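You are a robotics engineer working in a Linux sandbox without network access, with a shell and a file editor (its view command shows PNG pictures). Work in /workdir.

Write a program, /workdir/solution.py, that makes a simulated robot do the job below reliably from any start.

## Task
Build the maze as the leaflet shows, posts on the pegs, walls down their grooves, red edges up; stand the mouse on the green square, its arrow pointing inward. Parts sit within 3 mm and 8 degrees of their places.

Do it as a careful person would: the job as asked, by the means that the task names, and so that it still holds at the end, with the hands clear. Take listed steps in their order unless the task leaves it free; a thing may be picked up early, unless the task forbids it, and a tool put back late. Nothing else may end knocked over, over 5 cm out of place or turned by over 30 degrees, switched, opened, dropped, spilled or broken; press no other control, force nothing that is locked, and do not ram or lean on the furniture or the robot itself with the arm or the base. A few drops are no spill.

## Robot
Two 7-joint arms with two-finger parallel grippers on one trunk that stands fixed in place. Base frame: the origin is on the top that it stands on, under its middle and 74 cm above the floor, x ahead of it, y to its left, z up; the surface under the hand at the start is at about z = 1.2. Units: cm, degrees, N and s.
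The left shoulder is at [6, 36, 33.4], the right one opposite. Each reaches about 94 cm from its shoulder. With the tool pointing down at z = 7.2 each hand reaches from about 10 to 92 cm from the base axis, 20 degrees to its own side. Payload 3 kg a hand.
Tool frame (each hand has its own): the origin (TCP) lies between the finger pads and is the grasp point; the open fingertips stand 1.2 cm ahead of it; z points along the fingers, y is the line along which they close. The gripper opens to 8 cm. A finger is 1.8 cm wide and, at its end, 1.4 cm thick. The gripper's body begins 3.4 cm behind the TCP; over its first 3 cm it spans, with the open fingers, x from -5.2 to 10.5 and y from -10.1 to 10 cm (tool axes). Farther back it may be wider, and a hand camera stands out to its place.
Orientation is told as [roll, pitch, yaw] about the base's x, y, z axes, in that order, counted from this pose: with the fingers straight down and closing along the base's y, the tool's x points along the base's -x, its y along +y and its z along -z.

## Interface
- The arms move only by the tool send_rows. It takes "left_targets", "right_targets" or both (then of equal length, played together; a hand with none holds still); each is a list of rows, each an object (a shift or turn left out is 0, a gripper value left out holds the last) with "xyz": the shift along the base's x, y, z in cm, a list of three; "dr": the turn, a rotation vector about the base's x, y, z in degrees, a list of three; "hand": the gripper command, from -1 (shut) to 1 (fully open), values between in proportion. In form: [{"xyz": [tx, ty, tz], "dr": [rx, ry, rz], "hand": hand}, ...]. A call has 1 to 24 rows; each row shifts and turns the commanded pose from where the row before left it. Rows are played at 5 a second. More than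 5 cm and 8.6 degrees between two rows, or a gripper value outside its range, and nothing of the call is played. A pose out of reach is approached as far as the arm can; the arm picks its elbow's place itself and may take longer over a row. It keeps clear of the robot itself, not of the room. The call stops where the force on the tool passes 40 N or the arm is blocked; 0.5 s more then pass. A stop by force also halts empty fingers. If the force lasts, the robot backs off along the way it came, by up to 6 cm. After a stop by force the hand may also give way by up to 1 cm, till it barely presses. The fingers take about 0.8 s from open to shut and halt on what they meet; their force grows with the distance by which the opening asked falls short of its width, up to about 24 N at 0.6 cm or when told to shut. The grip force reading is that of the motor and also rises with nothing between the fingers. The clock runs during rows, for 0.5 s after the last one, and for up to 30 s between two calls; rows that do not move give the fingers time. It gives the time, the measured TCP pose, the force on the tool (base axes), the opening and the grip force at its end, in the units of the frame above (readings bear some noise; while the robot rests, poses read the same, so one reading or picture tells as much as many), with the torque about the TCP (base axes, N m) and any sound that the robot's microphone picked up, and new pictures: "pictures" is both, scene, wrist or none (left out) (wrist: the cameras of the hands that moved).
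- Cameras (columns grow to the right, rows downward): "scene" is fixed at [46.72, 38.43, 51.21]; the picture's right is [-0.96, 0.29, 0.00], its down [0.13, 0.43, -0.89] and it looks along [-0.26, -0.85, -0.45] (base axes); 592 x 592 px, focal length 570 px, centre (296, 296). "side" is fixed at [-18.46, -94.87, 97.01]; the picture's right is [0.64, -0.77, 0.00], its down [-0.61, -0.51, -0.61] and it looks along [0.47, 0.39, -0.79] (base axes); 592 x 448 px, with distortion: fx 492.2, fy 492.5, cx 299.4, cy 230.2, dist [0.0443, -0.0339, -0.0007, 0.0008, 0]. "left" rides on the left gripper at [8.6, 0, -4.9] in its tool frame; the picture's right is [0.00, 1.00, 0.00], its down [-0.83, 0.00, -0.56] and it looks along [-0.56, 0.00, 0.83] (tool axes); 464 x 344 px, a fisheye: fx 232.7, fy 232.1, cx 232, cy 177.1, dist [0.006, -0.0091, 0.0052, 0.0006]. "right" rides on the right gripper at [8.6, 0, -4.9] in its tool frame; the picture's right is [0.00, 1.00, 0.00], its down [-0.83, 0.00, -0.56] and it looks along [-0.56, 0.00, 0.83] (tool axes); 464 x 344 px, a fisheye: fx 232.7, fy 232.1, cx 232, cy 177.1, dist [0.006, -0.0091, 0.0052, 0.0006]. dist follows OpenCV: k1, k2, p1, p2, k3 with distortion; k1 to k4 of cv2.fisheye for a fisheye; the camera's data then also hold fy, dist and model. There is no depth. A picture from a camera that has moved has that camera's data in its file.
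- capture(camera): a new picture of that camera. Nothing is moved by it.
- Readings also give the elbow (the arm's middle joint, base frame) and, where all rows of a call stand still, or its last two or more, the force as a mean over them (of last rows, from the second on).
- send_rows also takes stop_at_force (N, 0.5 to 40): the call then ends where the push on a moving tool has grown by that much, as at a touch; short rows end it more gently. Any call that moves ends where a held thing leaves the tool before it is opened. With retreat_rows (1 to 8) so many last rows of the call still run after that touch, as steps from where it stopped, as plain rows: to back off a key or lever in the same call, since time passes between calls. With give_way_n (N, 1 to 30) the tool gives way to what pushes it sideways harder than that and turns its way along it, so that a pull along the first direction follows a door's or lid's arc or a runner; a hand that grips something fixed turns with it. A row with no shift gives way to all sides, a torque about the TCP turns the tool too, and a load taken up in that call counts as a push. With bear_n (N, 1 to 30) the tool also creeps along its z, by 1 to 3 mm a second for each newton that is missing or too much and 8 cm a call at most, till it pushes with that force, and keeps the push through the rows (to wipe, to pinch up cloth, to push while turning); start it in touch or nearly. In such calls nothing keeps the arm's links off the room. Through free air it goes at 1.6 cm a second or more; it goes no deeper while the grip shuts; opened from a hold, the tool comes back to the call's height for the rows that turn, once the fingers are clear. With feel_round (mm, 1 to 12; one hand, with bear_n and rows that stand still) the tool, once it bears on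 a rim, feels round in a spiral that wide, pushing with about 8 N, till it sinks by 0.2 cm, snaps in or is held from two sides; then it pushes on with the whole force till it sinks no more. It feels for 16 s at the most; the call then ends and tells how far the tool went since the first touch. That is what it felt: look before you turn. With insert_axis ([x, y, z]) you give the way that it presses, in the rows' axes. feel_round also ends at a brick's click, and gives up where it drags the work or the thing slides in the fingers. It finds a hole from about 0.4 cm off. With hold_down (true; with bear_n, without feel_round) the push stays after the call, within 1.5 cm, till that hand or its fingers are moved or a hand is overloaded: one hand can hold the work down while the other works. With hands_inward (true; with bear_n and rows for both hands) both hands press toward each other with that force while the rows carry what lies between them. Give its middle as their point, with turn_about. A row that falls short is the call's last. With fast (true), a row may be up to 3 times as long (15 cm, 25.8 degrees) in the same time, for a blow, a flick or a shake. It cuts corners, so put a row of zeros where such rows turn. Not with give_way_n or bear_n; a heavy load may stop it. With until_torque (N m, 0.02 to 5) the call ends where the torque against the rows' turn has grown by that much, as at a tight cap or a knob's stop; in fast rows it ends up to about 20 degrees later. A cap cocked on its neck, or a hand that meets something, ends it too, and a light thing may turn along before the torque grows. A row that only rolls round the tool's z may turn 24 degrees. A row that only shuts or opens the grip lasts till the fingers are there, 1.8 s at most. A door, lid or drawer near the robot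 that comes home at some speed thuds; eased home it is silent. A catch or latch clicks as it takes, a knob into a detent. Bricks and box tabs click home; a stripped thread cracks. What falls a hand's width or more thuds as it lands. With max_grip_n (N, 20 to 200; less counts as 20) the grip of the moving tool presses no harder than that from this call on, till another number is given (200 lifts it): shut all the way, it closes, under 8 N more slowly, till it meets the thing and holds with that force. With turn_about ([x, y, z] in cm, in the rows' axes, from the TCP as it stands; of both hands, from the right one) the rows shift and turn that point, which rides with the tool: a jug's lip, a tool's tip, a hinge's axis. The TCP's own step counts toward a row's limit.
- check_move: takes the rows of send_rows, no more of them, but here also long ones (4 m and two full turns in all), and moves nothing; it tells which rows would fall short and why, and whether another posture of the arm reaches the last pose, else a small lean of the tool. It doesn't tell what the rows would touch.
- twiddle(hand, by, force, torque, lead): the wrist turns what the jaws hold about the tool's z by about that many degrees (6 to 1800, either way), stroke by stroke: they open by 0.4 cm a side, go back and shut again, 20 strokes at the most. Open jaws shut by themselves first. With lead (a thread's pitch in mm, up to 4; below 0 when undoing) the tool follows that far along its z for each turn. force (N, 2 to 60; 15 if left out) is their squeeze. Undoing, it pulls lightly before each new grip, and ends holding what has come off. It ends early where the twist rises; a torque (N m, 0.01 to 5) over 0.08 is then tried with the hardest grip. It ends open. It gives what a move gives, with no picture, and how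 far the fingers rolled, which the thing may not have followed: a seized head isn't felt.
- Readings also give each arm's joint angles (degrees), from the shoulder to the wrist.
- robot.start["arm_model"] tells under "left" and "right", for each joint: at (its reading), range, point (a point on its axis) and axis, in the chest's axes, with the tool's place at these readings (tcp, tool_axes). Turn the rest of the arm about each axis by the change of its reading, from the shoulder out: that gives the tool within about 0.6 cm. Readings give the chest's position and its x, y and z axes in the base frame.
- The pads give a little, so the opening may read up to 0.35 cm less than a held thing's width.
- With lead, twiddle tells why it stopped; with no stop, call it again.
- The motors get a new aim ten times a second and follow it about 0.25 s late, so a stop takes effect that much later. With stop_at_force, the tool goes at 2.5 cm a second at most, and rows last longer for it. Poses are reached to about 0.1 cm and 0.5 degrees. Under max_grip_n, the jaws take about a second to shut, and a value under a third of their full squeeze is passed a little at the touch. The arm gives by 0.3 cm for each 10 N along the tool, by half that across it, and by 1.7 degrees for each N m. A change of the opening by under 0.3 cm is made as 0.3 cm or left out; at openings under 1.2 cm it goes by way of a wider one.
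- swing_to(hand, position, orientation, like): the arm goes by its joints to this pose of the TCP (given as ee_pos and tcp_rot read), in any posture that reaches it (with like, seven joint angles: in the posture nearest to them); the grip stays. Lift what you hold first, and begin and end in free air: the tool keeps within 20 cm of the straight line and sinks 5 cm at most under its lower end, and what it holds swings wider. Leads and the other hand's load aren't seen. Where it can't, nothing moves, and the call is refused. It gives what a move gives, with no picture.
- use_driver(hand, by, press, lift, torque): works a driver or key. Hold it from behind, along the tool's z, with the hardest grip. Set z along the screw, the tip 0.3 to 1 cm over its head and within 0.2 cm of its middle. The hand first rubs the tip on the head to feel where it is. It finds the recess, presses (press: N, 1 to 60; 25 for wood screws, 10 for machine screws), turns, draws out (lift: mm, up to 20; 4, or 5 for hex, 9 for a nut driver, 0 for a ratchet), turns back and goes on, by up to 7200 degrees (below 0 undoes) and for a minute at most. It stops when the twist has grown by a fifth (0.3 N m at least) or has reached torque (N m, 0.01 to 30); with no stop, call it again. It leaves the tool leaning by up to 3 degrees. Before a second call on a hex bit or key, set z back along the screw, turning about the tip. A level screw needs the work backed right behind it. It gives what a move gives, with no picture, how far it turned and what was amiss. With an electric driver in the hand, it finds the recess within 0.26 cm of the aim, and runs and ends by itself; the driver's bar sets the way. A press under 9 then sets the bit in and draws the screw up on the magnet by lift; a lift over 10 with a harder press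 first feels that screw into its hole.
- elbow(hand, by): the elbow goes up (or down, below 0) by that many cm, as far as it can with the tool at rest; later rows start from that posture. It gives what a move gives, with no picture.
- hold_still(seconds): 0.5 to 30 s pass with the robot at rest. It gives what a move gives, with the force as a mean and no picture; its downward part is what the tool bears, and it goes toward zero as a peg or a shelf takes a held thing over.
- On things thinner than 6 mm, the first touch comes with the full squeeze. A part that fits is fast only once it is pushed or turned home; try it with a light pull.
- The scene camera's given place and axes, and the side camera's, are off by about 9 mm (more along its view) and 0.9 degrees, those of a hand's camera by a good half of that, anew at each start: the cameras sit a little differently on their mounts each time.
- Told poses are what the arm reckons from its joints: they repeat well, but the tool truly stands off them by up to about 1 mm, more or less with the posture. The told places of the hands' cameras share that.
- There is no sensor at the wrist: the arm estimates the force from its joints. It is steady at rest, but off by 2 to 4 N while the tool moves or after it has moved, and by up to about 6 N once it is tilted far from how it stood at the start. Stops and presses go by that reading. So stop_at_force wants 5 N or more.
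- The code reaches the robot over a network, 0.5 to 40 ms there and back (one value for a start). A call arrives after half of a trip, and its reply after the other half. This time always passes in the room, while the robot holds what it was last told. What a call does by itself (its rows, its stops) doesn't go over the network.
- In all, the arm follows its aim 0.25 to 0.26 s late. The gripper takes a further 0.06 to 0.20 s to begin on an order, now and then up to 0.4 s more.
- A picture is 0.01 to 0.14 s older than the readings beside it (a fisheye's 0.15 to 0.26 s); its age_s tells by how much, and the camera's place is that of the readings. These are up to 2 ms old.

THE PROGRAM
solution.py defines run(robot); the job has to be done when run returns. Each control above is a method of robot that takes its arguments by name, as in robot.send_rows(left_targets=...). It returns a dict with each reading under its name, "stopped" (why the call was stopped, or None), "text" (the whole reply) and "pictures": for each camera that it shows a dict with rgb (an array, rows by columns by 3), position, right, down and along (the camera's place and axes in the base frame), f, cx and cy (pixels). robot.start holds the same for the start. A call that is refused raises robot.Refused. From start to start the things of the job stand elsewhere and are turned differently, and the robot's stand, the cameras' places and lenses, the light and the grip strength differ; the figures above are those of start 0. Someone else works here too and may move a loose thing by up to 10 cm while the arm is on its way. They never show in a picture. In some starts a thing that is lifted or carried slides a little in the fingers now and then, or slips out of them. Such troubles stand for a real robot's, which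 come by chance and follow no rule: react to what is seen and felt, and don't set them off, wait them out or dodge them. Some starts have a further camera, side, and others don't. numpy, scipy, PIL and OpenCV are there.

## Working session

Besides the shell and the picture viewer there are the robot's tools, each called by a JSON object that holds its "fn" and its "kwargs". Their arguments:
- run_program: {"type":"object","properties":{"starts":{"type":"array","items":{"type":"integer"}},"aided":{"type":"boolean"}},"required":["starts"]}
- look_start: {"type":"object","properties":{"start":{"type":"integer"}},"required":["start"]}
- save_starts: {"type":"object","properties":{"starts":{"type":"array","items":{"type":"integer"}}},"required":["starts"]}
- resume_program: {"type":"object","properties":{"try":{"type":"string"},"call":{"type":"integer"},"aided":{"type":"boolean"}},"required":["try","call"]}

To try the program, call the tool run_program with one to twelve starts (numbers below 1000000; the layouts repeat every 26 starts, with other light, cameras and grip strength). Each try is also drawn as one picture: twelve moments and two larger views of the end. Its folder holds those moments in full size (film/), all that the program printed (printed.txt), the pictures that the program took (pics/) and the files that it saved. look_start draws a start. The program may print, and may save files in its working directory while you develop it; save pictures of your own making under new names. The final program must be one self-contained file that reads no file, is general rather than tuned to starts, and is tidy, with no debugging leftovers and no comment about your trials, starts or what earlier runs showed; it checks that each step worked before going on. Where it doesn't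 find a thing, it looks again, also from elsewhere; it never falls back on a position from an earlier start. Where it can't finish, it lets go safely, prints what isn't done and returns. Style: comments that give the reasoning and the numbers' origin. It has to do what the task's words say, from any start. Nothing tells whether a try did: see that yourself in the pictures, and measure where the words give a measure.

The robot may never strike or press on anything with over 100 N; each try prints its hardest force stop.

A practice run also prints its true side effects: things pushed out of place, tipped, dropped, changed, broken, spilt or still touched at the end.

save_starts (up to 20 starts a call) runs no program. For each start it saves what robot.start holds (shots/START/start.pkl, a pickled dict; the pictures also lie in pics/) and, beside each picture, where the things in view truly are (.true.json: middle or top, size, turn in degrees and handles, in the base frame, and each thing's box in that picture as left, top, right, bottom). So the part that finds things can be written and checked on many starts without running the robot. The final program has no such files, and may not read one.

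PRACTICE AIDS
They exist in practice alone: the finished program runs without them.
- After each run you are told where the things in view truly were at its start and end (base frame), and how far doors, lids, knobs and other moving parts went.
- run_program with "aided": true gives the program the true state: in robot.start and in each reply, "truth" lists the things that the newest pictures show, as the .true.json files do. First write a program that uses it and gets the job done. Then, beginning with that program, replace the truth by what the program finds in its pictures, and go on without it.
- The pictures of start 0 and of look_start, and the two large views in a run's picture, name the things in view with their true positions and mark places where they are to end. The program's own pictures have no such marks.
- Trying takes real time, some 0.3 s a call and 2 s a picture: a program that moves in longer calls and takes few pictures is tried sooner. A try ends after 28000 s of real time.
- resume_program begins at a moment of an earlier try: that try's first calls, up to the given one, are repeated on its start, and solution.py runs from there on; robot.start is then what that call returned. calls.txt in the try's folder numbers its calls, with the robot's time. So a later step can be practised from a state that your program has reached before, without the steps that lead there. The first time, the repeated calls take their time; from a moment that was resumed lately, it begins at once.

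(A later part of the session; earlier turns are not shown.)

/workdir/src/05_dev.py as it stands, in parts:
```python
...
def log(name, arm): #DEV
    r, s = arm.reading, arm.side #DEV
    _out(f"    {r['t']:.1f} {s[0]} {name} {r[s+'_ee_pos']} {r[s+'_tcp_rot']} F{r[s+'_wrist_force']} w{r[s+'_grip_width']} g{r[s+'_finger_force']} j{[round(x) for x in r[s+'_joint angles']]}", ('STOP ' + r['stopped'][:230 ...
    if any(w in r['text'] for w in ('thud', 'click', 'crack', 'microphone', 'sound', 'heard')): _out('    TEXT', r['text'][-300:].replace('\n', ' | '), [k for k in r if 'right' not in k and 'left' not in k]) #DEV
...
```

{"fn": "run_program", "kwargs": {"starts": [26,42,28,43]}}

```text
start 26: the program ran to its end; ended at 2139 s after 1475 calls; force stops 0; side effects: none; picture: runs/020_start26/film.png
truly, at the start (base frame, cm): maze post middle [51.6, -80.0, 1.8], turned -19.0 degrees; maze post middle [30.4, -25.6, 1.8], turned -57.0 degrees; maze post middle [20.8, -73.6, 1.8], turned 103.0 degrees; maze post middle [54.2, -19.0, 1.8], turned 35.0 degrees; maze post middle [46.2, -94.4, 1.8], turned 18.0 degrees; maze post middle [50.4, -22.0, 1.8], turned 39.0 degrees; maze wall middle [6.1, -19.0, 1.8], turned 135.0 degrees; maze wall middle [48.0, -73.2, 1.8], turned 56.0 degrees; maze wall middle [17.7, -8.3, 1.8], turned -4.0 degrees; maze wall middle [13.3, -65.3, 1.8], turned 90.0 degrees; maze wall middle [17.5, -24.5, 1.8], turned 141.0 degrees; maze wall middle [18.6, -88.2, 1.8], turned -62.0 degrees; maze wall middle [30.4, -7.7, 1.8], turned -13.0 degrees; maze wall middle [31.6, -79.3, 1.8], turned -105.0 degrees; maze wall middle [34.8, -14.9, 1.8], turned 140.0 degrees; robot mouse middle [7.3, -73.3, 1.1], turned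 -149.0 degrees
truly, at the end (base frame, cm): maze post middle [31.6, -48.6, 3.0], turned 90.0 degrees; maze post middle [41.2, -58.2, 3.0], turned -91.0 degrees; maze post middle [41.2, -48.6, 3.0], turned 0.0 degrees; maze post middle [31.6, -58.2, 3.0], turned 90.0 degrees; maze post middle [31.6, -39.0, 3.0], turned 0.0 degrees; maze post middle [41.2, -39.0, 3.0], turned 90.0 degrees; maze wall middle [22.0, -43.8, 3.0], turned 90.0 degrees; maze wall middle [36.5, -48.6, 3.0], turned -180.0 degrees; maze wall middle [26.9, -39.0, 3.0], turned 0.0 degrees; maze wall middle [31.7, -63.0, 3.0], turned 90.0 degrees; maze wall middle [22.0, -53.4, 3.0], turned 90.0 degrees; maze wall middle [41.2, -53.3, 3.0], turned -90.0 degrees; maze wall middle [22.1, -62.9, 3.0], turned -90.0 degrees; maze wall middle [36.5, -39.0, 3.0], turned 180.0 degrees; maze wall middle [46.1, -58.2, 3.0], turned 0.0 degrees; robot mouse middle [26.9, -34.4, 2.3], turned -90.0 degrees

start 42: the program ran to its end; ended at 2241 s after 2014 calls; force stops 0; side effects: mz wall4 is still touched; picture: runs/020_start42/film.png
truly, at the start (base frame, cm): maze post middle [12.3, -3.7, 1.8], turned -129.0 degrees; maze post middle [38.9, 41.8, 1.8], turned 137.0 degrees; maze post middle [56.1, -25.2, 1.8], turned -89.0 degrees; maze post middle [39.1, 25.6, 1.8], turned 106.0 degrees; maze post middle [51.6, -45.5, 1.8], turned 178.0 degrees; maze post middle [24.2, 28.1, 1.8], turned -168.0 degrees; maze wall middle [47.4, 42.9, 1.8], turned 131.0 degrees; maze wall middle [20.6, -19.8, 1.8], turned -173.0 degrees; maze wall middle [14.1, 18.9, 1.8], turned -97.0 degrees; maze wall middle [26.0, -43.9, 1.8], turned 65.0 degrees; maze wall middle [16.8, 35.0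, 1.8], turned -98.0 degrees; maze wall middle [21.5, -29.4, 1.8], turned -50.0 degrees; maze wall middle [46.2, 23.8, 1.8], turned 158.0 degrees; maze wall middle [40.7, -28.4, 1.8], turned -68.0 degrees; maze wall middle [6.5, 15.3, 1.8], turned 12.0 degrees; robot mouse middle [34.2, -28.7, 1.1], turned 8.0 degrees
truly, at the end (base frame, cm): maze post middle [41.2, 1.4, 3.0], turned -88.0 degrees; maze post middle [41.2, 11.0, 3.0], turned 90.0 degrees; maze post middle [41.2, -8.2, 3.0], turned -4.0 degrees; maze post middle [31.6, 11.0, 3.0], turned -3.0 degrees; maze post middle [31.6, -8.2, 3.0], turned 93.0 degrees; maze post middle [31.6, 1.4, 3.0], turned 175.0 degrees; maze wall middle [41.3, -3.4, 3.0], turned 90.0 degrees; maze wall middle [31.6, -13.0, 3.0], turned 90.0 degrees; maze wall middle [46.1, -8.2, 3.0], turned -180.0 degrees; maze wall middle [36.5, 11.0, 3.0], turned 0.0 degrees; maze wall middle [16.8, 33.3, 1.8], turned -76.0 degrees; maze wall middle [22.1, 6.1, 3.0], turned -90.0 degrees; maze wall middle [26.8, 11.1, 3.0], turned 0.0 degrees; maze wall middle [36.5, 1.3, 3.0], turned -180.0 degrees; maze wall middle [22.0, -13.0, 3.0], turned 90.0 degrees; robot mouse middle [34.2, -28.7, 1.1], turned 8.0 degrees
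Not finished: the wall would not go in. Still to be put in: wall at [(2, 0), (3, 0)], mouse at [(0.5, 0.5)]

start 28: the program ran to its end; ended at 963 s after 819 calls; force stops 0; side effects: none; picture: runs/020_start28/film.png
truly, at the start (base frame, cm): maze post middle [40.6, -70.0, 1.8], turned 122.0 degrees; maze post middle [10.6, -3.2, 1.8], turned -163.0 degrees; maze post middle [28.6, -71.4, 1.8], turned 68.0 degrees; maze post middle [10.8, -22.0, 1.8], turned 42.0 degrees; maze post middle [49.4, -59.3, 1.8], turned 151.0 degrees; maze post middle [17.4, -2.2, 1.8], turned 179.0 degrees; maze wall middle [8.7, -8.3, 1.8], turned -11.0 degrees; maze wall middle [17.3, -31.3, 1.8], turned -100.0 degrees; maze wall middle [16.9, 7.6, 1.8], turned 149.0 degrees; maze wall middle [40.1, -56.6, 1.8], turned -124.0 degrees; maze wall middle [45.8, 12.8, 1.8], turned 117.0 degrees; maze wall middle [13.0, -48.0, 1.8], turned -165.0 degrees; maze wall middle [29.6, 3.0, 1.8], turned -90.0 degrees; maze wall middle [27.6, -63.5, 1.8], turned -39.0 degrees; maze wall middle [45.8, -1.2, 1.8], turned -179.0 degrees; robot mouse middle [10.6, -61.8, 1.1], turned -145.0 degrees
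truly, at the end (base frame, cm): maze post middle [31.6, -38.2, 3.0], turned -180.0 degrees; maze post middle [41.2, -19.0, 3.0], turned -90.0 degrees; maze post middle [31.6, -19.0, 3.0], turned 91.0 degrees; maze post middle [41.2, -28.6, 3.0], turned 89.0 degrees; maze post middle [31.6, -28.6, 3.0], turned 0.0 degrees; maze post middle [41.2, -38.2, 3.0], turned 90.0 degrees; maze wall middle [22.0, -43.0, 3.0], turned -90.0 degrees; maze wall middle [22.0, -33.4, 3.0], turned -90.0 degrees; maze wall middle [26.8, -19.0, 3.0], turned 180.0 degrees; maze wall middle [36.5, -19.0, 3.0], turned 180.0 degrees; maze wall middle [36.4, -28.6, 3.0], turned 0.0 degrees; maze wall middle [22.1, -23.9, 3.0], turned 90.0 degrees; maze wall middle [46.0, -38.3, 3.0], turned 180.0 degrees; maze wall middle [31.6, -43.0, 3.0], turned -90.0 degrees; maze wall middle [41.2, -33.4, 3.0], turned 90.0 degrees; robot mouse middle [26.8, -14.1, 2.3], turned -90.0 degrees

start 43: the program ran to its end; ended at 753 s after 588 calls; force stops 0; side effects: none; picture: runs/020_start43/film.png
truly, at the start (base frame, cm): maze post middle [37.2, -57.0, 1.8], turned -76.0 degrees; maze post middle [26.1, 16.0, 1.8], turned -33.0 degrees; maze post middle [46.0, -56.6, 1.8], turned -85.0 degrees; maze post middle [17.3, -12.3, 1.8], turned -71.0 degrees; maze post middle [25.3, -53.7, 1.8], turned -54.0 degrees; maze post middle [11.9, -3.4, 1.8], turned 63.0 degrees; maze wall middle [17.2, 16.6, 1.8], turned 160.0 degrees; maze wall middle [57.8, -56.7, 1.8], turned 17.0 degrees; maze wall middle [31.7, 3.1, 1.8], turned 14.0 degrees; maze wall middle [35.4, -46.1, 1.8], turned 90.0 degrees; maze wall middle [15.9, 27.1, 1.8], turned 8.0 degrees; maze wall middle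 [31.9, -68.7, 1.8], turned -118.0 degrees; maze wall middle [8.9, 9.7, 1.8], turned -169.0 degrees; maze wall middle [48.4, -49.0, 1.8], turned 125.0 degrees; maze wall middle [46.4, 23.2, 1.8], turned -136.0 degrees; robot mouse middle [19.1, -60.2, 1.1], turned 53.0 degrees
truly, at the end (base frame, cm): maze post middle [41.2, -28.2, 3.0], turned -179.0 degrees; maze post middle [31.6, -28.2, 3.0], turned -90.0 degrees; maze post middle [31.6, -18.6, 3.0], turned -87.0 degrees; maze post middle [41.2, -18.6, 3.0], turned 179.0 degrees; maze post middle [31.6, -9.0, 3.0], turned 92.0 degrees; maze post middle [41.2, -9.0, 3.0], turned 180.0 degrees; maze wall middle [46.1, -28.2, 3.0], turned 180.0 degrees; maze wall middle [41.3, -23.4, 3.0], turned 90.0 degrees; maze wall middle [22.0, -13.7, 3.0], turned -90.0 degrees; maze wall middle [36.4, -8.9, 3.0], turned 180.0 degrees; maze wall middle [22.0, -33.1, 3.0], turned 90.0 degrees; maze wall middle [31.5, -33.1, 3.0], turned -90.0 degrees; maze wall middle [22.0, -23.3, 3.0], turned -90.0 degrees; maze wall middle [26.8, -9.0, 3.0], turned 0.0 degrees; maze wall middle [36.4, -18.5, 3.0], turned 180.0 degrees; robot mouse middle [26.8, -4.2, 2.3], turned -91.0 degrees
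```

```bash
cd /workdir; cat > dev/brief.sh <<'E'
#!/bin/bash
grep -n "PLAN\|SLID\|blocked\|FAULT\|LOSS\|SLIP\|check_move\|gone\|DEV\|fallen\|PUT AWAY\|meeting$3" $1/log.txt | sed 's/  # //; s/  */ /g; s/\.0\b//g; s/, /,/g' | cut -c1-${2:-150}
E
dev/brief.sh runs/020_start43; echo; dev/brief.sh runs/020_start28; grep "cpu" runs/020_start*/log.txt | awk -F: '{a[$1]=$2} END{for(k in a) print k,a[k]}'
```

```text
132:PLAN ('post',(3,1)) right post [26.1 16.1 1.8] ([0,0,2.8],[0,1,0],24,0,0) 1.29 direct short 0
167:PLAN ('post',(2,1)) right post [ 46. -56.5 1.8] ([0,0,2.8],[0,1,0],12,0,0) 0.97 direct short 0
190:blocked [-0.003 0.064 2.029]
203:PLAN ('post',(3,2)) right post [ 37.2 -56.9 1.8] ([0,0,2.8],[0,1,0],0,0,0) 0.52 direct short 0
217:DEV DROP post [ 39.6 -34.2 10.5]
219:LOSS a post slipped out of the fingers [ 36.9 -30.5 8.6 0.2 0. -180. ]
229:PLAN ('post',(3,2)) right post [ 39.5 -34. 3. ] ([0,0,2.8],[0,1,0],0,0,0) 0.64 direct short 0
247:blocked [0.025 0.016 2.061]
260:PLAN ('post',(1,1)) right post [ 25.2 -53.6 1.8] ([0,0,2.8],[0,1,0],24,0,0) 1.36 direct short 0
291:PLAN ('post',(2,2)) right post [ 17.2 -12.2 1.8] ([0,0,2.8],[0,1,0],24,0,0) 1.45 direct short 0
322:PLAN ('post',(1,2)) right post [11.9 -3.4 1.8] ([0,0,2.9],[0,1,0],48,0,0) 2.39 relay
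334:PUT AWAY right post
348:PLAN ('post',(1,2)) right post [32.4 21.4 1.8] ([0,0,2.8],[0,1,0],0,0,0) 0.36 direct short 0
378:PLAN ('wall',(2,1),(2,2)) right wall [46.4 23.2 1.8] ([0,0,2.8],[0,1,0],0,0,0) 0.52 direct short 0
390:DEV DROP wall [37.8 -6.7 10.5]
392:LOSS a wall slipped out of the fingers [ 40.7 -3.1 8.6 -0.3 -0. -179.9]
400:PLAN ('wall',(2,1),(2,2)) right wall [38.6 -5.6 3. ] ([0,0,2.8],[0,1,0],0,0,0) 0.39 direct short 0
430:PLAN ('wall',(2,2),(3,2)) right wall [ 57.8 -56.6 1.8] ([0,0,2.8],[0,1,0],0,0,0) 0.42 direct short 0
463:PLAN ('wall',(3,2),(3,3)) right wall [17.3 16.6 1.8] ([0,0,2.8],[0,1,0],0,0,0) 0.39 direct short 0
496:PLAN ('wall',(3,1),(4,1)) right wall [ 31.9 -68.7 1.8] ([0,0,2.8],[0,1,0],12,0,0) 2.42 direct short 0
530:PLAN ('wall',(1,0),(1,1)) right wall [ 48.4 -48.9 1.8] ([0,0,2.8],[0,1,0],0,0,0) 0.84 direct short 0
544:DEV DROP wall [ 33.1 -20.3 10.5]
546:LOSS a wall slipped out of the fingers [ 37.3 -21.9 8.6 0.2 -0. 179.9]
553:PLAN ('wall',(1,0),(1,1)) right wall [ 33.8 -20.5 3. ] ([-4.4,0,2.8],[0,1,0],0,0,-2) 3.17 relay
562:PUT AWAY right wall
573:PLAN ('wall',(1,0),(1,1)) right wall [44.4 25.4 1.8] ([0,0,2.8],[0,1,0],0,0,0) 0.61 direct short 0
605:PLAN ('wall',(1,1),(1,2)) right wall [ 35.5 -46. 1.8] ([0,0,2.8],[0,1,0],-10,0,0) 1.09 direct short 0
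636:PLAN ('wall',(3,0),(4,0)) right wall [16. 27.1 1.8] ([3.9,0,3],[0,1,0],60,0,0) 6.53 direct short 2
667:PLAN ('wall',(2,0),(3,0)) right wall [8.9 9.7 1.8] ([0,0,2.8],[0,1,0],24,0,0) 3.25 direct short 0
701:PLAN ('wall',(1,0),(2,0)) right wall [31.7 3.2 1.8] ([4.4,0,2.8],[0,1,0],0,0,18) 3.11 relay
713:PUT AWAY right wall
724:PLAN ('wall',(1,0),(2,0)) right wall [36.4 29.4 1.8] ([0,0,2.8],[0,1,0],24,0,0) 1.3 direct short 0
730:FAULT the wall has been moved
731:PLAN ('wall',(1,0),(2,0)) right wall [36.4 30.7 1.8] ([0,0,2.8],[0,1,0],12,0,0) 1.46 direct short 0
762:PLAN ('mouse',(0.5,0.5)) right mouse [ 19.1 -60.2 1.1] ([-1.5,0,2.4],[-1,0,0],24,0,0) 1.33 direct short 0
775:held [ 0.01 0.56 -0.92 9.36 0.03 -0.06] 0.68 0.84 SLID

73:PLAN ('post',(3,1)) right post [ 40.6 -69.9 1.8] ([0,0,2.8],[0,1,0],24,0,0) 1.39 direct short 0
107:PLAN ('post',(2,1)) right post [ 49.4 -59.2 1.8] ([0,0,2.8],[0,1,0],24,0,0) 1.32 direct short 0
120:DEV DROP post [ 38.5 -41.2 10.5]
122:LOSS a post slipped out of the fingers [ 42.8 -39.7 8.6 0.2 0.1 -0.2]
131:PLAN ('post',(2,1)) right post [ 39.8 -40.6 3. ] ([0,0,2.8],[0,1,0],24,0,0) 1.23 direct short 0
158:PLAN ('post',(1,1)) right post [ 28.6 -71.3 1.8] ([0,0,2.8],[0,1,0],12,0,0) 1 direct short 0
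190:PLAN ('post',(3,2)) right post [17.4 -2.1 1.8] ([0,0,2.8],[0,1,0],0,0,0) 0.64 direct short 0
223:PLAN ('post',(2,2)) left post [ 10.7 -22. 1.8] ([0,0,2.8],[0,1,0],-10,0,0) 2.9 direct short 0
252:check_move: left hand would fall short: row 1 (row 1: the arm would meet the robot's body; short by 0.7 cm and 1 degrees; no clear posture reaches
259:check_move: left hand would fall short: row 1 (row 1: the arm would meet the robot's body; short by 0.4 cm and 1 degrees; no clear posture reaches
268:check_move: left hand would fall short: row 1 (row 1: the arm would meet the robot's body; short by 0.8 cm and 1 degrees; no clear posture reaches
276:check_move: left hand would fall short: row 1 (row 1: the arm would meet the robot's body; short by 0.5 cm and 1 degrees; no clear posture reaches
285:check_move: left hand would fall short: row 1 (row 1: the arm would meet the robot's body; short by 0.3 cm and 0 degrees; no clear posture reaches
302:check_move: left hand would fall short: row 1 (row 1: the arm would meet the robot's body; short by 6.2 cm and 2 degrees; no clear posture reaches
303:FAULT the post cannot be taken as planned
304:PLAN ('post',(2,2)) left post [ 10.7 -21.9 1.8] ([0,0,2.8],[0,1,0],-10,0,0) 4.51 direct short 0
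330:check_move: left hand would fall short: row 1 (row 1: the arm would meet the robot's body; short by 6.3 cm and 2 degrees; no clear posture reaches
331:FAULT the post cannot be taken as planned
332:PLAN ('post',(2,2)) right post [ 10.6 -22. 1.8] ([0,0,2.8],[0,1,0],-10,0,0) 5.4 direct short 0
351:check_move: right hand would fall short: row 1 (row 1: the arm would meet the robot's body; short by 5.2 cm and 0 degrees; no clear posture reache
352:FAULT the post cannot be taken as planned
353:PLAN ('post',(2,2)) right post [ 10.8 -22. 1.8] ([0,0,2.8],[0,1,0],-10,0,0) 7.8 direct short 0
382:check_move: right hand would fall short: row 1 (row 1: the arm would meet the robot's body; short by 6.4 cm and 0 degrees; no clear posture reache
383:FAULT the post cannot be taken as planned
384:PLAN ('post',(2,2)) right post [ 10.7 -22. 1.8] ([0,0,3],[0,1,0],60,0,0) 2.33 relay
396:PUT AWAY right post
410:PLAN ('post',(2,2)) right post [ 44.3 -76.5 1.8] ([0,0,2.8],[0,1,0],0,0,0) 0.47 direct short 0
442:PLAN ('post',(1,2)) right post [10.5 -3.2 1.8] ([0,0,2.9],[0,1,0],48,0,0) 2.79 relay
454:PUT AWAY right post
468:PLAN ('post',(1,2)) right post [ 44.3 -76.5 1.8] ([0,0,2.8],[0,1,0],0,0,0) 0.39 direct short 0
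499:PLAN ('wall',(2,1),(2,2)) right wall [45.7 12.9 1.8] ([0,0,2.8],[0,1,0],12,0,0) 0.89 direct short 0
529:PLAN ('wall',(2,2),(3,2)) right wall [45.8 -1.1 1.8] ([0,0,2.8],[0,1,0],0,0,0) 0.52 direct short 0
543:DEV DROP wall [ 43.3 -23.5 10.5]
545:LOSS a wall slipped out of the fingers [ 43.6 -19.1 8.6 0. 0. -89.8]
554:PLAN ('wall',(2,2),(3,2)) right wall [ 43.2 -23. 3. ] ([0,0,2.8],[0,1,0],0,0,0) 0.4 direct short 0
583:PLAN ('wall',(3,2),(3,3)) right wall [29.6 3.1 1.8] ([0,0,2.8],[0,1,0],0,0,0) 0.41 direct short 0
616:PLAN ('wall',(3,1),(4,1)) right wall [ 27.5 -63.4 1.8] ([0,0,2.8],[0,1,0],24,0,0) 1.88 direct short 0
648:PLAN ('wall',(1,0),(1,1)) right wall [16.8 7.7 1.8] ([0,0,2.8],[0,1,0],24,0,0) 1.42 direct short 0
681:PLAN ('wall',(1,1),(1,2)) right wall [ 40.1 -56.6 1.8] ([0,0,2.8],[0,1,0],0,0,0) 0.6 direct short 0
723:PLAN ('wall',(2,0),(3,0)) right wall [ 17.2 -31.1 1.8] ([3,0,3],[0,1,0],60,0,3) 4.35 relay
734:PUT AWAY right wall
746:PLAN ('wall',(2,0),(3,0)) right wall [ 36.3 -76.5 1.8] ([3.9,0,3],[0,1,0],60,0,0) 6.73 direct short 2
776:PLAN ('wall',(3,0),(4,0)) right wall [ 8.7 -8.2 1.8] ([3,0,2.8],[0,1,0],36,0,0) 5.77 direct short 1.4
806:PLAN ('wall',(1,0),(2,0)) right wall [ 12.9 -47.9 1.8] ([0,0,2.8],[0,1,0],-22,0,-36) 5.99 relay
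817:PUT AWAY right wall
836:PLAN ('wall',(1,0),(2,0)) left wall [44.3 19.5 1.8] ([0,0,2.8],[0,1,0],-10,0,0) 1.3 direct short 0
852:DEV DROP wall [ 23.5 -18.8 10.5]
855:LOSS a wall slipped out of the fingers [ 19.1 -19. 8.6 -0. 0. -90.1]
867:fallen wall [ 15.27 -18.43 0.37] [ 0.02 -1. -0.03] area 25.1 shares [0.4,0.35,0.65,0.59]
868:PLAN ('wall',(1,0),(2,0)) left wall [ 15.3 -18.4 0.4] ([0,-1.3,1.8],[0,0,1],-16,0,0) 7.02 relay
879:PUT AWAY left wall
880:meeting cost 4.386549449273531
896:PUT AWAY right wall
908:PLAN ('wall',(1,0),(2,0)) left wall [44.3 19.5 1.8] ([0,0,2.8],[0,1,0],-10,0,0) 1.3 direct short 0
943:PLAN ('mouse',(0.5,0.5)) right mouse [ 10.6 -61.7 1.1] ([-1.5,0,2.1],[-1,0,0],0,0,0) 3.57 direct short 0
runs/020_start28/log.txt   # view v099 cpu 128
runs/020_start26/log.txt   # view v262 cpu 504
runs/020_start43/log.txt   # view v088 cpu 81
runs/020_start42/log.txt   # view v121 cpu 769
```

```bash
cd /workdir && dev/brief.sh runs/020_start26 130 | head -150
```

```text
124:PLAN ('post',(1,1)) right post [ 46.3 -94.4 1.8] ([0,0,2.8],[0,1,0],24,0,0) 1.35 direct short 0
144:blocked [ 0.045 -0.023 2.098]
157:PLAN ('post',(2,1)) right post [ 51.7 -79.8 1.8] ([0,0,2.8],[0,1,0],24,0,0) 1.21 direct short 0
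191:PLAN ('post',(3,1)) right post [ 54.3 -19. 1.8] ([0,0,2.8],[0,1,0],0,0,0) 0.66 direct short 0
205:DEV DROP post [ 40.8 -45.6 10.5]
207:LOSS a post slipped out of the fingers [ 36.3 -45.4 8.6 -0. -0.1 -0.1]
212:gone wall [17.8 -8.3 1.8]
218:gone wall [30.5 -7.7 1.8]
229:fallen post [ 42.72 -44.12 2. ] [ 0. 1. -0.] area 5.6 shares [0.45,0.68,0.31,0.43]
234:gone wall [ 17.5 -24.3 1.8]
274:PLAN ('post',(3,1)) right post [ 42.7 -44.1 2. ] ([0,0.6,0.4],[1,0,0],0,0,0) 4.7 relay
284:PUT AWAY right post
303:meeting cost 3.369884468465887
321:PUT AWAY left post
334:PLAN ('post',(3,1)) right post [44.5 -4.5 1.8] ([0,0,2.8],[0,1,0],0,0,0) 1.26 direct short 0
367:PLAN ('post',(1,2)) right post [ 50.4 -21.9 1.8] ([0,0,2.8],[0,1,0],0,0,0) 0.53 direct short 0
387:blocked [0.023 0.02 2.16 ]
400:PLAN ('post',(2,2)) right post [ 20.9 -73.5 1.8] ([0,0,2.8],[0,1,0],0,0,0) 0.48 direct short 0
406:gone mouse [ 7.3 -73.4 1.1]
422:blocked [0.031 0.055 2.057]
440:PLAN ('post',(3,2)) right post [ 30.5 -25.4 1.8] ([0,0,2.8],[0,1,0],24,0,0) 1.72 direct short 0
470:PLAN ('wall',(2,1),(2,2)) right wall [ 48.1 -73.2 1.8] ([0,0,2.8],[0,1,0],0,0,0) 0.77 direct short 0
510:PLAN ('wall',(2,2),(3,2)) right wall [ 18.7 -88.1 1.8] ([0,0,2.8],[0,1,0],0,0,0) 0.39 direct short 0
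550:PLAN ('wall',(3,2),(3,3)) right wall [ 31.6 -79.1 1.8] ([0,0,2.8],[0,1,0],0,0,0) 0.38 direct short 0
563:DEV DROP wall [ 40.2 -67.9 10.5]
565:LOSS a wall slipped out of the fingers [ 44.6 -68.6 8.5 0. 0.2 -0.1]
628:gone wall [ 13.4 -65.2 1.8]
706:fallen wall [ -8.9 -83.26 0.5 ] [ 0. -1. -0.] area 14.9 shares [0,0.07,0.04,0.08]
718:fallen wall [ -8.92 -83.51 0.5 ] [ 0. -1. 0.] area 14.8 shares [0,0.06,0.04,0.08]
781: 773.5 l rows [34.37,16.27,12.63] [0.5,59.4,-160.4] F[-2.2,-4.2,-2] w2.28 g0.1 j[-1,-2,57,165,-95,55,-18] STOP stopped in row 
786: 774.3 l rows [34.38,16.28,12.64] [0.5,59.4,-160.4] F[-0.6,-2.8,-1.5] w2.28 g0.1 j[-1,-2,57,165,-95,55,-18] STOP stopped in ro
791: 775.1 l rows [34.37,16.28,12.64] [0.5,59.4,-160.4] F[-0.5,-2.8,-1.5] w2.28 g0.1 j[-1,-2,57,165,-95,55,-18] STOP stopped in ro
796: 775.9 l rows [34.37,16.28,12.64] [0.5,59.4,-160.4] F[-0.5,-2.8,-1.5] w2.28 g0.1 j[-1,-2,57,165,-95,55,-18] STOP stopped in ro
801: 776.7 l rows [34.38,16.28,12.63] [0.4,59.4,-160.4] F[-0.3,-2.6,-2.6] w2.28 g0 j[-1,-2,57,165,-95,55,-18] STOP stopped in row 
806: 777.6 l rows [34.33,16.3,12.58] [0.5,59.4,-160.4] F[0.4,-3.8,-2.3] w2.28 g0.1 j[-1,-1,57,165,-95,56,-18] STOP stopped in row 
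912:PLAN ('wall',(3,2),(3,3)) right wall [ 38.1 -74.9 1.8] ([0,0,2.8],[0,1,0],0,0,0) 0.38 direct short 0
916:gone wall [ 38.1 -74.9 1.8]
917:FAULT a wall is no longer where it was
969:PLAN ('wall',(3,2),(3,3)) right wall [30.4 -7.6 1.8] ([0,0,2.8],[0,1,0],0,0,0) 0.42 direct short 0
981: 974.5 r SLIPPED [50.9,-23.77,14.67] [-10.6,-3.7,82.9] F[-1.4,0.7,-0.3] w0.36 g0 j[3,3,12,151,-5,14,-63] 
983:LOSS a wall slipped out of the fingers [ 51.4 -23.7 11.9 -6. -10.7 82.3]
999:fallen wall [ 54.61 -21.97 0.5 ] [-0. -1. -0.] area 25 shares [0.41,0.45,0.71,0.78]
1000:PLAN ('wall',(3,2),(3,3)) right wall [ 34.6 -14.9 1.8] ([0,0,2.8],[0,1,0],0,0,0) 0.51 direct short 0
1031:PLAN ('wall',(1,0),(1,1)) right wall [17.8 -8.2 1.8] ([0,0,2.8],[0,1,0],24,0,0) 2.36 direct short 0
1082:PLAN ('wall',(1,0),(1,1)) right wall [ 26.9 -38.9 4.2] ([1.8,0,2.8],[0,1,0],24,0,0) 2.82 direct short 0
1094:held [-0.02 0.13 -1.16 -0.02 -0.63 0.31] 0.41 0.85 SLID
1130:PLAN ('wall',(1,0),(1,1)) right wall [ 26.9 -38.9 4.2] ([1.8,0,2.8],[0,1,0],24,0,0) 2.83 direct short 0
1142:held [ 0.11 0.08 -1.18 -0.01 -0.99 0.21] 0.46 0.92 SLID
1178:PLAN ('wall',(1,0),(1,1)) right wall [ 26.9 -38.9 4.8] ([1.8,0,2.8],[0,1,0],24,0,0) 2.91 direct short 0
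1190:held [-0.05 0.1 -1.77 -0.01 0.94 0.22] 0.37 0.76 SLID
1224:PLAN ('wall',(1,0),(1,1)) right wall [ 26.9 -38.9 4.2] ([1.8,0,2.8],[0,1,0],24,0,0) 2.84 direct short 0
1236:DEV DROP wall [ 26.9 -38.6 10.5]
1238:LOSS a wall slipped out of the fingers [ 28.3 -41.6 8.5 0. 0.1 -0.1]
1247:gone wall [ 43.6 -66.6 3. ]
1261:gone post [ 32.2 -37. 3. ]
1271:fallen wall [ 24.36 -42.7 1.71] [-0. 1. 0.] area 25.1 shares [0.75,0.8,0.39,0.44]
1272:PLAN ('wall',(1,0),(1,1)) right wall [ 24.4 -42.7 1.7] ('DRAG',array([ 2.7716386,-1.1480503,0. ])) 4.37 relay
1278:gone wall [ 24.4 -42.7 1.7]
1298:fallen wall [ 26.3 -43.45 1.7 ] [-0. 1. 0.] area 25.3 shares [0.74,0.79,0.4,0.44]
1299:PLAN ('wall',(1,0),(1,1)) left wall [ 26.3 -43.4 1.7] ([2.3,1.1,1.8],[0,0,1],-16,0,0) 7.08 relay
1319:PUT AWAY left wall
1320:meeting cost 3.1664723217119612
1336:PUT AWAY right wall
1349:PLAN ('wall',(1,0),(1,1)) right wall [ 24.5 -96.5 1.8] ([0,0,2.8],[0,1,0],24,0,0) 2.23 direct short 0
1398:PLAN ('wall',(1,0),(1,1)) right wall [ 26.9 -38.9 4.2] ([1.8,0,2.8],[0,1,0],24,0,0) 2.83 direct short 0
1410:held [ 0.03 0.1 -1.21 -0.01 -0.3 0.14] 0.38 0.88 SLID
1446:PLAN ('wall',(1,1),(1,2)) right wall [ 43.1 -74. 1.8] ([0,0,2.8],[0,1,0],12,0,0) 0.95 direct short 0
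1450:gone wall [ 43.1 -74. 1.8]
1451:FAULT a wall is no longer where it was
1463:fallen wall [ 40.92 -68.23 6.29] [ 0.21 -0.46 -0.86] area 4 shares [0.09,0.09,0.16,0.13]
1472:fallen wall [ 40.47 -68.16 6.57] [ 0.01 -0.02 1. ] area 6.1 shares [0.8,0.27,0.41,0.24]
1473:PLAN ('wall',(1,1),(1,2)) right wall [ 40.5 -68.2 6.6] ([0,0,2.8],[0,1,0],12,0,0) 0.78 direct short 0
1502:PLAN ('wall',(3,1),(4,1)) right wall [ 13.4 -65.2 1.8] ([0,0,2.8],[0,1,0],12,0,0) 1.03 direct short 0
1542:PLAN ('wall',(1,0),(2,0)) left wall [ 6.3 -19. 1.8] ([-1.8,0,2.8],[0,1,0],0,0,-24) 2.92 relay
1555:PUT AWAY left wall
1566:PLAN ('wall',(1,0),(2,0)) right wall [36.5 -0.5 1.8] ([1.8,0,2.8],[0,1,0],12,0,0) 4.82 direct short 0
1614:PLAN ('wall',(2,0),(3,0)) left wall [ 17.6 -24.4 1.8] ([0,0,2.8],[0,1,0],-22,4,42) 4.07 relay
1628:PUT AWAY left wall
1638:PLAN ('wall',(2,0),(3,0)) right wall [40.5 -0.5 1.8] ([0,0,2.8],[0,1,0],24,0,0) 2.48 direct short 0
1673:PLAN ('wall',(3,0),(4,0)) right wall [ 54.6 -22. 0.5] ('DRAG',array([7.34788079e-16,1.20000000e+01,0.00000000e+00])) -1.36 re
1680:gone wall [ 54.6 -22. 0.5]
1694:fallen wall [ 49.7 -18.87 0.43] [ 0.02 -1. -0.03] area 25.8 shares [0.41,0.44,0.71,0.7]
1695:PLAN ('wall',(3,0),(4,0)) right wall [ 49.7 -18.9 0.4] ([-2.3,-1.3,1.8],[0,0,-1],20,0,0) 6.64 relay
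1705:PUT AWAY right wall
1706:meeting cost 2.9854316257958855
1722:PUT AWAY left wall
1733:PLAN ('wall',(3,0),(4,0)) right wall [44.5 -0.5 1.8] ([0,0,2.8],[0,1,0],-10,0,0) 1.52 direct short 0
1776:PLAN ('mouse',(0.5,0.5)) right mouse [ 7.5 -73.2 1.1] ([0,0,1.5],[-1,0,0],-10,0,0) 5.76 direct short 0
```

```bash
cd /workdir && dev/brief.sh runs/020_start42 150 | awk 'NR<70' ; tail -5 runs/020_start42/log.txt | cut -c1-250
```

```text
219:PLAN ('post',(1,1)) right post [39.1 25.6 1.8] ([0,0,2.8],[0,1,0],0,0,0) 0.34 direct short 0
252:PLAN ('post',(3,1)) right post [ 51.6 -45.5 1.8] ([0,0,2.8],[0,1,0],0,0,0) 0.42 direct short 0
282:PLAN ('post',(2,1)) right post [24.2 28.3 1.8] ([0,0,2.8],[0,1,0],-10,0,0) 0.99 direct short 0
302:blocked [-0.01 0.003 2.01 ]
315:PLAN ('post',(1,2)) left post [39. 41.7 1.8] ([0,0,2.8],[0,1,0],0,0,0) 1.3 direct short 0
348:PLAN ('post',(3,2)) left post [ 18.2 -20.1 1.8] ([0,0,2.8],[0,1,0],0,0,0) 0.77 direct short 0
355:gone post [ 18.2 -20.1 1.8]
356:FAULT a post is no longer where it was
357:PLAN ('post',(3,2)) left post [ 56.1 -25.2 1.8] ([0,0,2.8],[0,1,0],24,0,0) 1.82 direct short 0
370:DEV DROP post [ 49.2 -14.4 10.5]
372:LOSS a post slipped out of the fingers [ 44.8 -15.6 8.5 0. 0.1 -0.1]
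380:PLAN ('post',(3,2)) left post [ 48.8 -14.2 3. ] ([0,0,2.8],[0,1,0],0,0,0) 0.62 direct short 0
409:PLAN ('post',(2,2)) left post [12.4 -3.7 1.8] ([0,0,2.8],[0,1,0],-22,0,-9) 1.96 relay
420:PUT AWAY left post
432:PLAN ('post',(2,2)) left post [32.5 41.4 1.8] ([0,0,2.8],[0,1,0],24,0,0) 1.27 direct short 0
462:PLAN ('wall',(2,1),(2,2)) left wall [ 40.6 -28.2 1.8] ([0,0,2.8],[0,1,0],0,0,0) 0.35 direct short 0
476:DEV DROP wall [ 38.1 -13.6 10.5]
478:LOSS a wall slipped out of the fingers [ 42.6 -13. 8.6 0.1 0.2 0.1]
484:PLAN ('wall',(2,1),(2,2)) left wall [ 39.5 -13.3 3. ] ([0,0,2.8],[0,1,0],0,0,0) 0.19 direct short 0
495: 416.9 l SLIPPED [36.61,-0.15,10.86] [0.7,-0.8,-10.6] F[-0.5,0.9,-0.9] w0 g20.1 j[34,12,15,142,-10,26,47] STOP stopped (left hand): the held thing
496:LOSS a wall slipped out of the fingers [ 36.7 -0.1 8.1 0.6 -0.9 -10.6]
504:PLAN ('wall',(2,1),(2,2)) left wall [37. -1. 3.] ([0,0,2.8],[0,1,0],0,0,0) 0.22 direct short 0
543:PLAN ('wall',(2,2),(3,2)) left wall [47.4 42.8 1.8] ([0,0,2.8],[0,1,0],0,0,0) 0.39 direct short 0
583:PLAN ('wall',(3,2),(3,3)) right wall [14.1 18.9 1.8] ([0,0,2.8],[0,1,0],0,0,0) 0.96 direct short 0
618:PLAN ('wall',(1,0),(1,1)) right wall [46.2 23.7 1.8] ([-1.8,0,2.8],[0,1,0],0,0,0) 1.3 direct short 0
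649:PLAN ('wall',(3,1),(4,1)) left wall [ 20.6 -19.8 1.8] ([-1.8,0,2.8],[0,1,0],0,0,0) 1.59 direct short 0
682:PLAN ('wall',(1,1),(1,2)) left wall [ 25.9 -43.9 1.8] ([-1.8,0,2.8],[0,1,0],-10,0,0) 2.53 direct short 0
712:PLAN ('wall',(3,0),(4,0)) right wall [ 6.6 15.3 1.8] ([0,0,2.8],[0,1,0],24,0,0) 2.83 direct short 0
725:check_move: right hand would fall short: row 1 (row 1: the arm would meet the robot's body; short by 0.8 cm and 0 degrees; no clear posture reache
734:check_move: right hand would fall short: row 1 (row 1: the arm would meet the robot's body; short by 0.8 cm and 1 degrees; no clear posture reache
747:check_move: right hand would fall short: row 1 (row 1: the arm would meet the robot's body; short by 6.2 cm and 0 degrees; no clear posture reache
748:FAULT the wall cannot be taken as planned
749:PLAN ('wall',(3,0),(4,0)) right wall [ 6.6 15.3 1.8] ([0,0,2.8],[0,1,0],-10,0,0) 2.86 direct short 0
781:PLAN ('wall',(1,0),(2,0)) right wall [ 21.5 -29.3 1.8] ([3,0,2.8],[0,1,0],36,0,0) 6.48 direct short 1.4
796:DEV DROP wall [22. 9.2 10.6]
798:LOSS a wall slipped out of the fingers [20.8 6.6 8. -0.1 0.1 90.2]
810:fallen wall [24.74 6.07 1.71] [0. 1. 0.] area 22.4 shares [0.81,0.87,0.49,0.55]
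811:PLAN ('wall',(1,0),(2,0)) right wall [24.7 6.1 1.7] ([-3.4,0.9,1.8],[0,0,-1],0,0,0) 6.06 relay
820:PUT AWAY right wall
821:meeting cost 3.481729351986519
831:held [ 0.15 0.05 -0.35 -0.02 -0.01 0.18] 0.77 1 SLID
839:PUT AWAY left wall
852:PLAN ('wall',(1,0),(2,0)) left wall [44.5 49.4 1.8] ([0,0,2.8],[0,1,0],0,0,0) 0.7 direct short 0
880:PLAN ('wall',(2,0),(3,0)) left wall [16.9 35. 1.8] ([4.4,0,3],[0,1,0],60,0,-43) 7.06 relay
891:FAULT the fingers did not close on the wall
895:PLAN ('wall',(2,0),(3,0)) left wall [16.7 35.2 1.8] ([4.4,0,3],[0,1,0],60,0,-55) 7.92 relay
905:FAULT the fingers did not close on the wall
907:PLAN ('wall',(2,0),(3,0)) left wall [16.5 35. 1.8] ([3,0,3],[0,1,0],60,0,-59) 8.39 relay
921:gone wall [16.5 35. 1.8]
922:FAULT a wall is no longer where it was
923:PLAN ('wall',(2,0),(3,0)) left wall [16.4 33.4 1.8] ([4.4,0,3],[0,1,0],60,0,6) 5.44 relay
931:check_move: left hand would fall short: row 1 (row 1: the arm would meet the robot's body; short by 0.2 cm and 4 degrees; no clear posture reaches
939:check_move: left hand would fall short: row 1 (row 1: the arm would meet the robot's body; short by 0.5 cm and 4 degrees; no clear posture reaches
948:check_move: left hand would fall short: row 1 (row 1: the arm would meet the robot's body; short by 0.7 cm and 3 degrees; no clear posture reaches
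957:check_move: left hand would fall short: row 1 (row 1: the arm would meet the robot's body; short by 0.7 cm and 1 degrees; no clear posture reaches
965:check_move: left hand would fall short: row 1 (row 1: the arm would meet the robot's body; short by 0.7 cm and 1 degrees; no clear posture reaches
977:check_move: left hand would fall short: row 1 (row 1: the arm would meet the robot's body; short by 0.4 cm and 1 degrees; no clear posture reaches
978:FAULT no clear way for the left arm
979:PLAN ('wall',(2,0),(3,0)) left wall [16.4 33.4 1.8] ([4.4,0,3],[0,1,0],60,0,48) 6.53 relay
981: 1001.9 l swing(19) [17.27,28.68,9.84] [0.5,59.1,-80.9] F[2.6,1.8,-1.3] w3.78 g0.1 j[143,-52,-103,163,-55,100,30] STOP stopped (left hand): the ar
982:FAULT the left arm was stopped in a swing: stopped (left hand): the arm was blocked (hand on the robot's body); the commanded pose is now the meas
983:PLAN ('wall',(2,0),(3,0)) right wall [16.4 33.4 1.8] ([3,0,3],[0,1,0],60,0,41) 6.91 relay
995:check_move: right hand would fall short: row 1 (row 1: the arm would meet the robot's body; short by 0.8 cm and 1 degrees; no clear posture reache
1003:check_move: right hand would fall short: row 1 (row 1: the arm would meet the robot's body; short by 0.7 cm and 1 degrees; no clear posture reach
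1011:check_move: right hand would fall short: row 1 (row 1: the arm would meet the robot's body; short by 1.1 cm and 1 degrees; no clear posture reach
1019:check_move: right hand would fall short: row 1 (row 1: the arm would meet the robot's body; short by 0.9 cm and 2 degrees; no clear posture reach
1024:check_move: right hand would fall short: row 1 (row 1: the arm would meet the robot's body; short by 0.8 cm and 2 degrees; no clear posture reach
1029:check_move: right hand would fall short: row 1 (row 1: the arm would meet the robot's body; short by 1 cm and 2 degrees; no clear posture reaches
1030:FAULT no clear way for the right arm
    2232.8 r rows [17.89, 29.59, 2.71] [-26.0, 21.5, -71.5] F[-0.6, -0.8, 1.5] w3.29 g0.0 j[20, 82, 64, 95, -48, 47, -203] 
  # FAULT the fingers did not close on the wall
    2234.3 r rows [18.01, 29.58, 9.29] [-27.1, 21.4, -70.9] F[-3.1, -1.0, -0.8] w3.29 g0.1 j[17, 77, 69, 97, -44, 52, -202] 
    2237.2 r swing(0) [41.46, 16.42, 23.19] [-7.1, -14.2, 176.6] F[-1.4, 1.6, 0.4] w3.29 g0.0 j[7, 32, 52, 104, -11, 56, -115] 
    2241.1 r swing(0) [47.35, -43.25, 49.71] [0.1, 0.1, 0.1] F[0.4, -0.6, 0.3] w3.29 g0.0 j[-11, -25, 0, 120, 0, 85, -10] 
```

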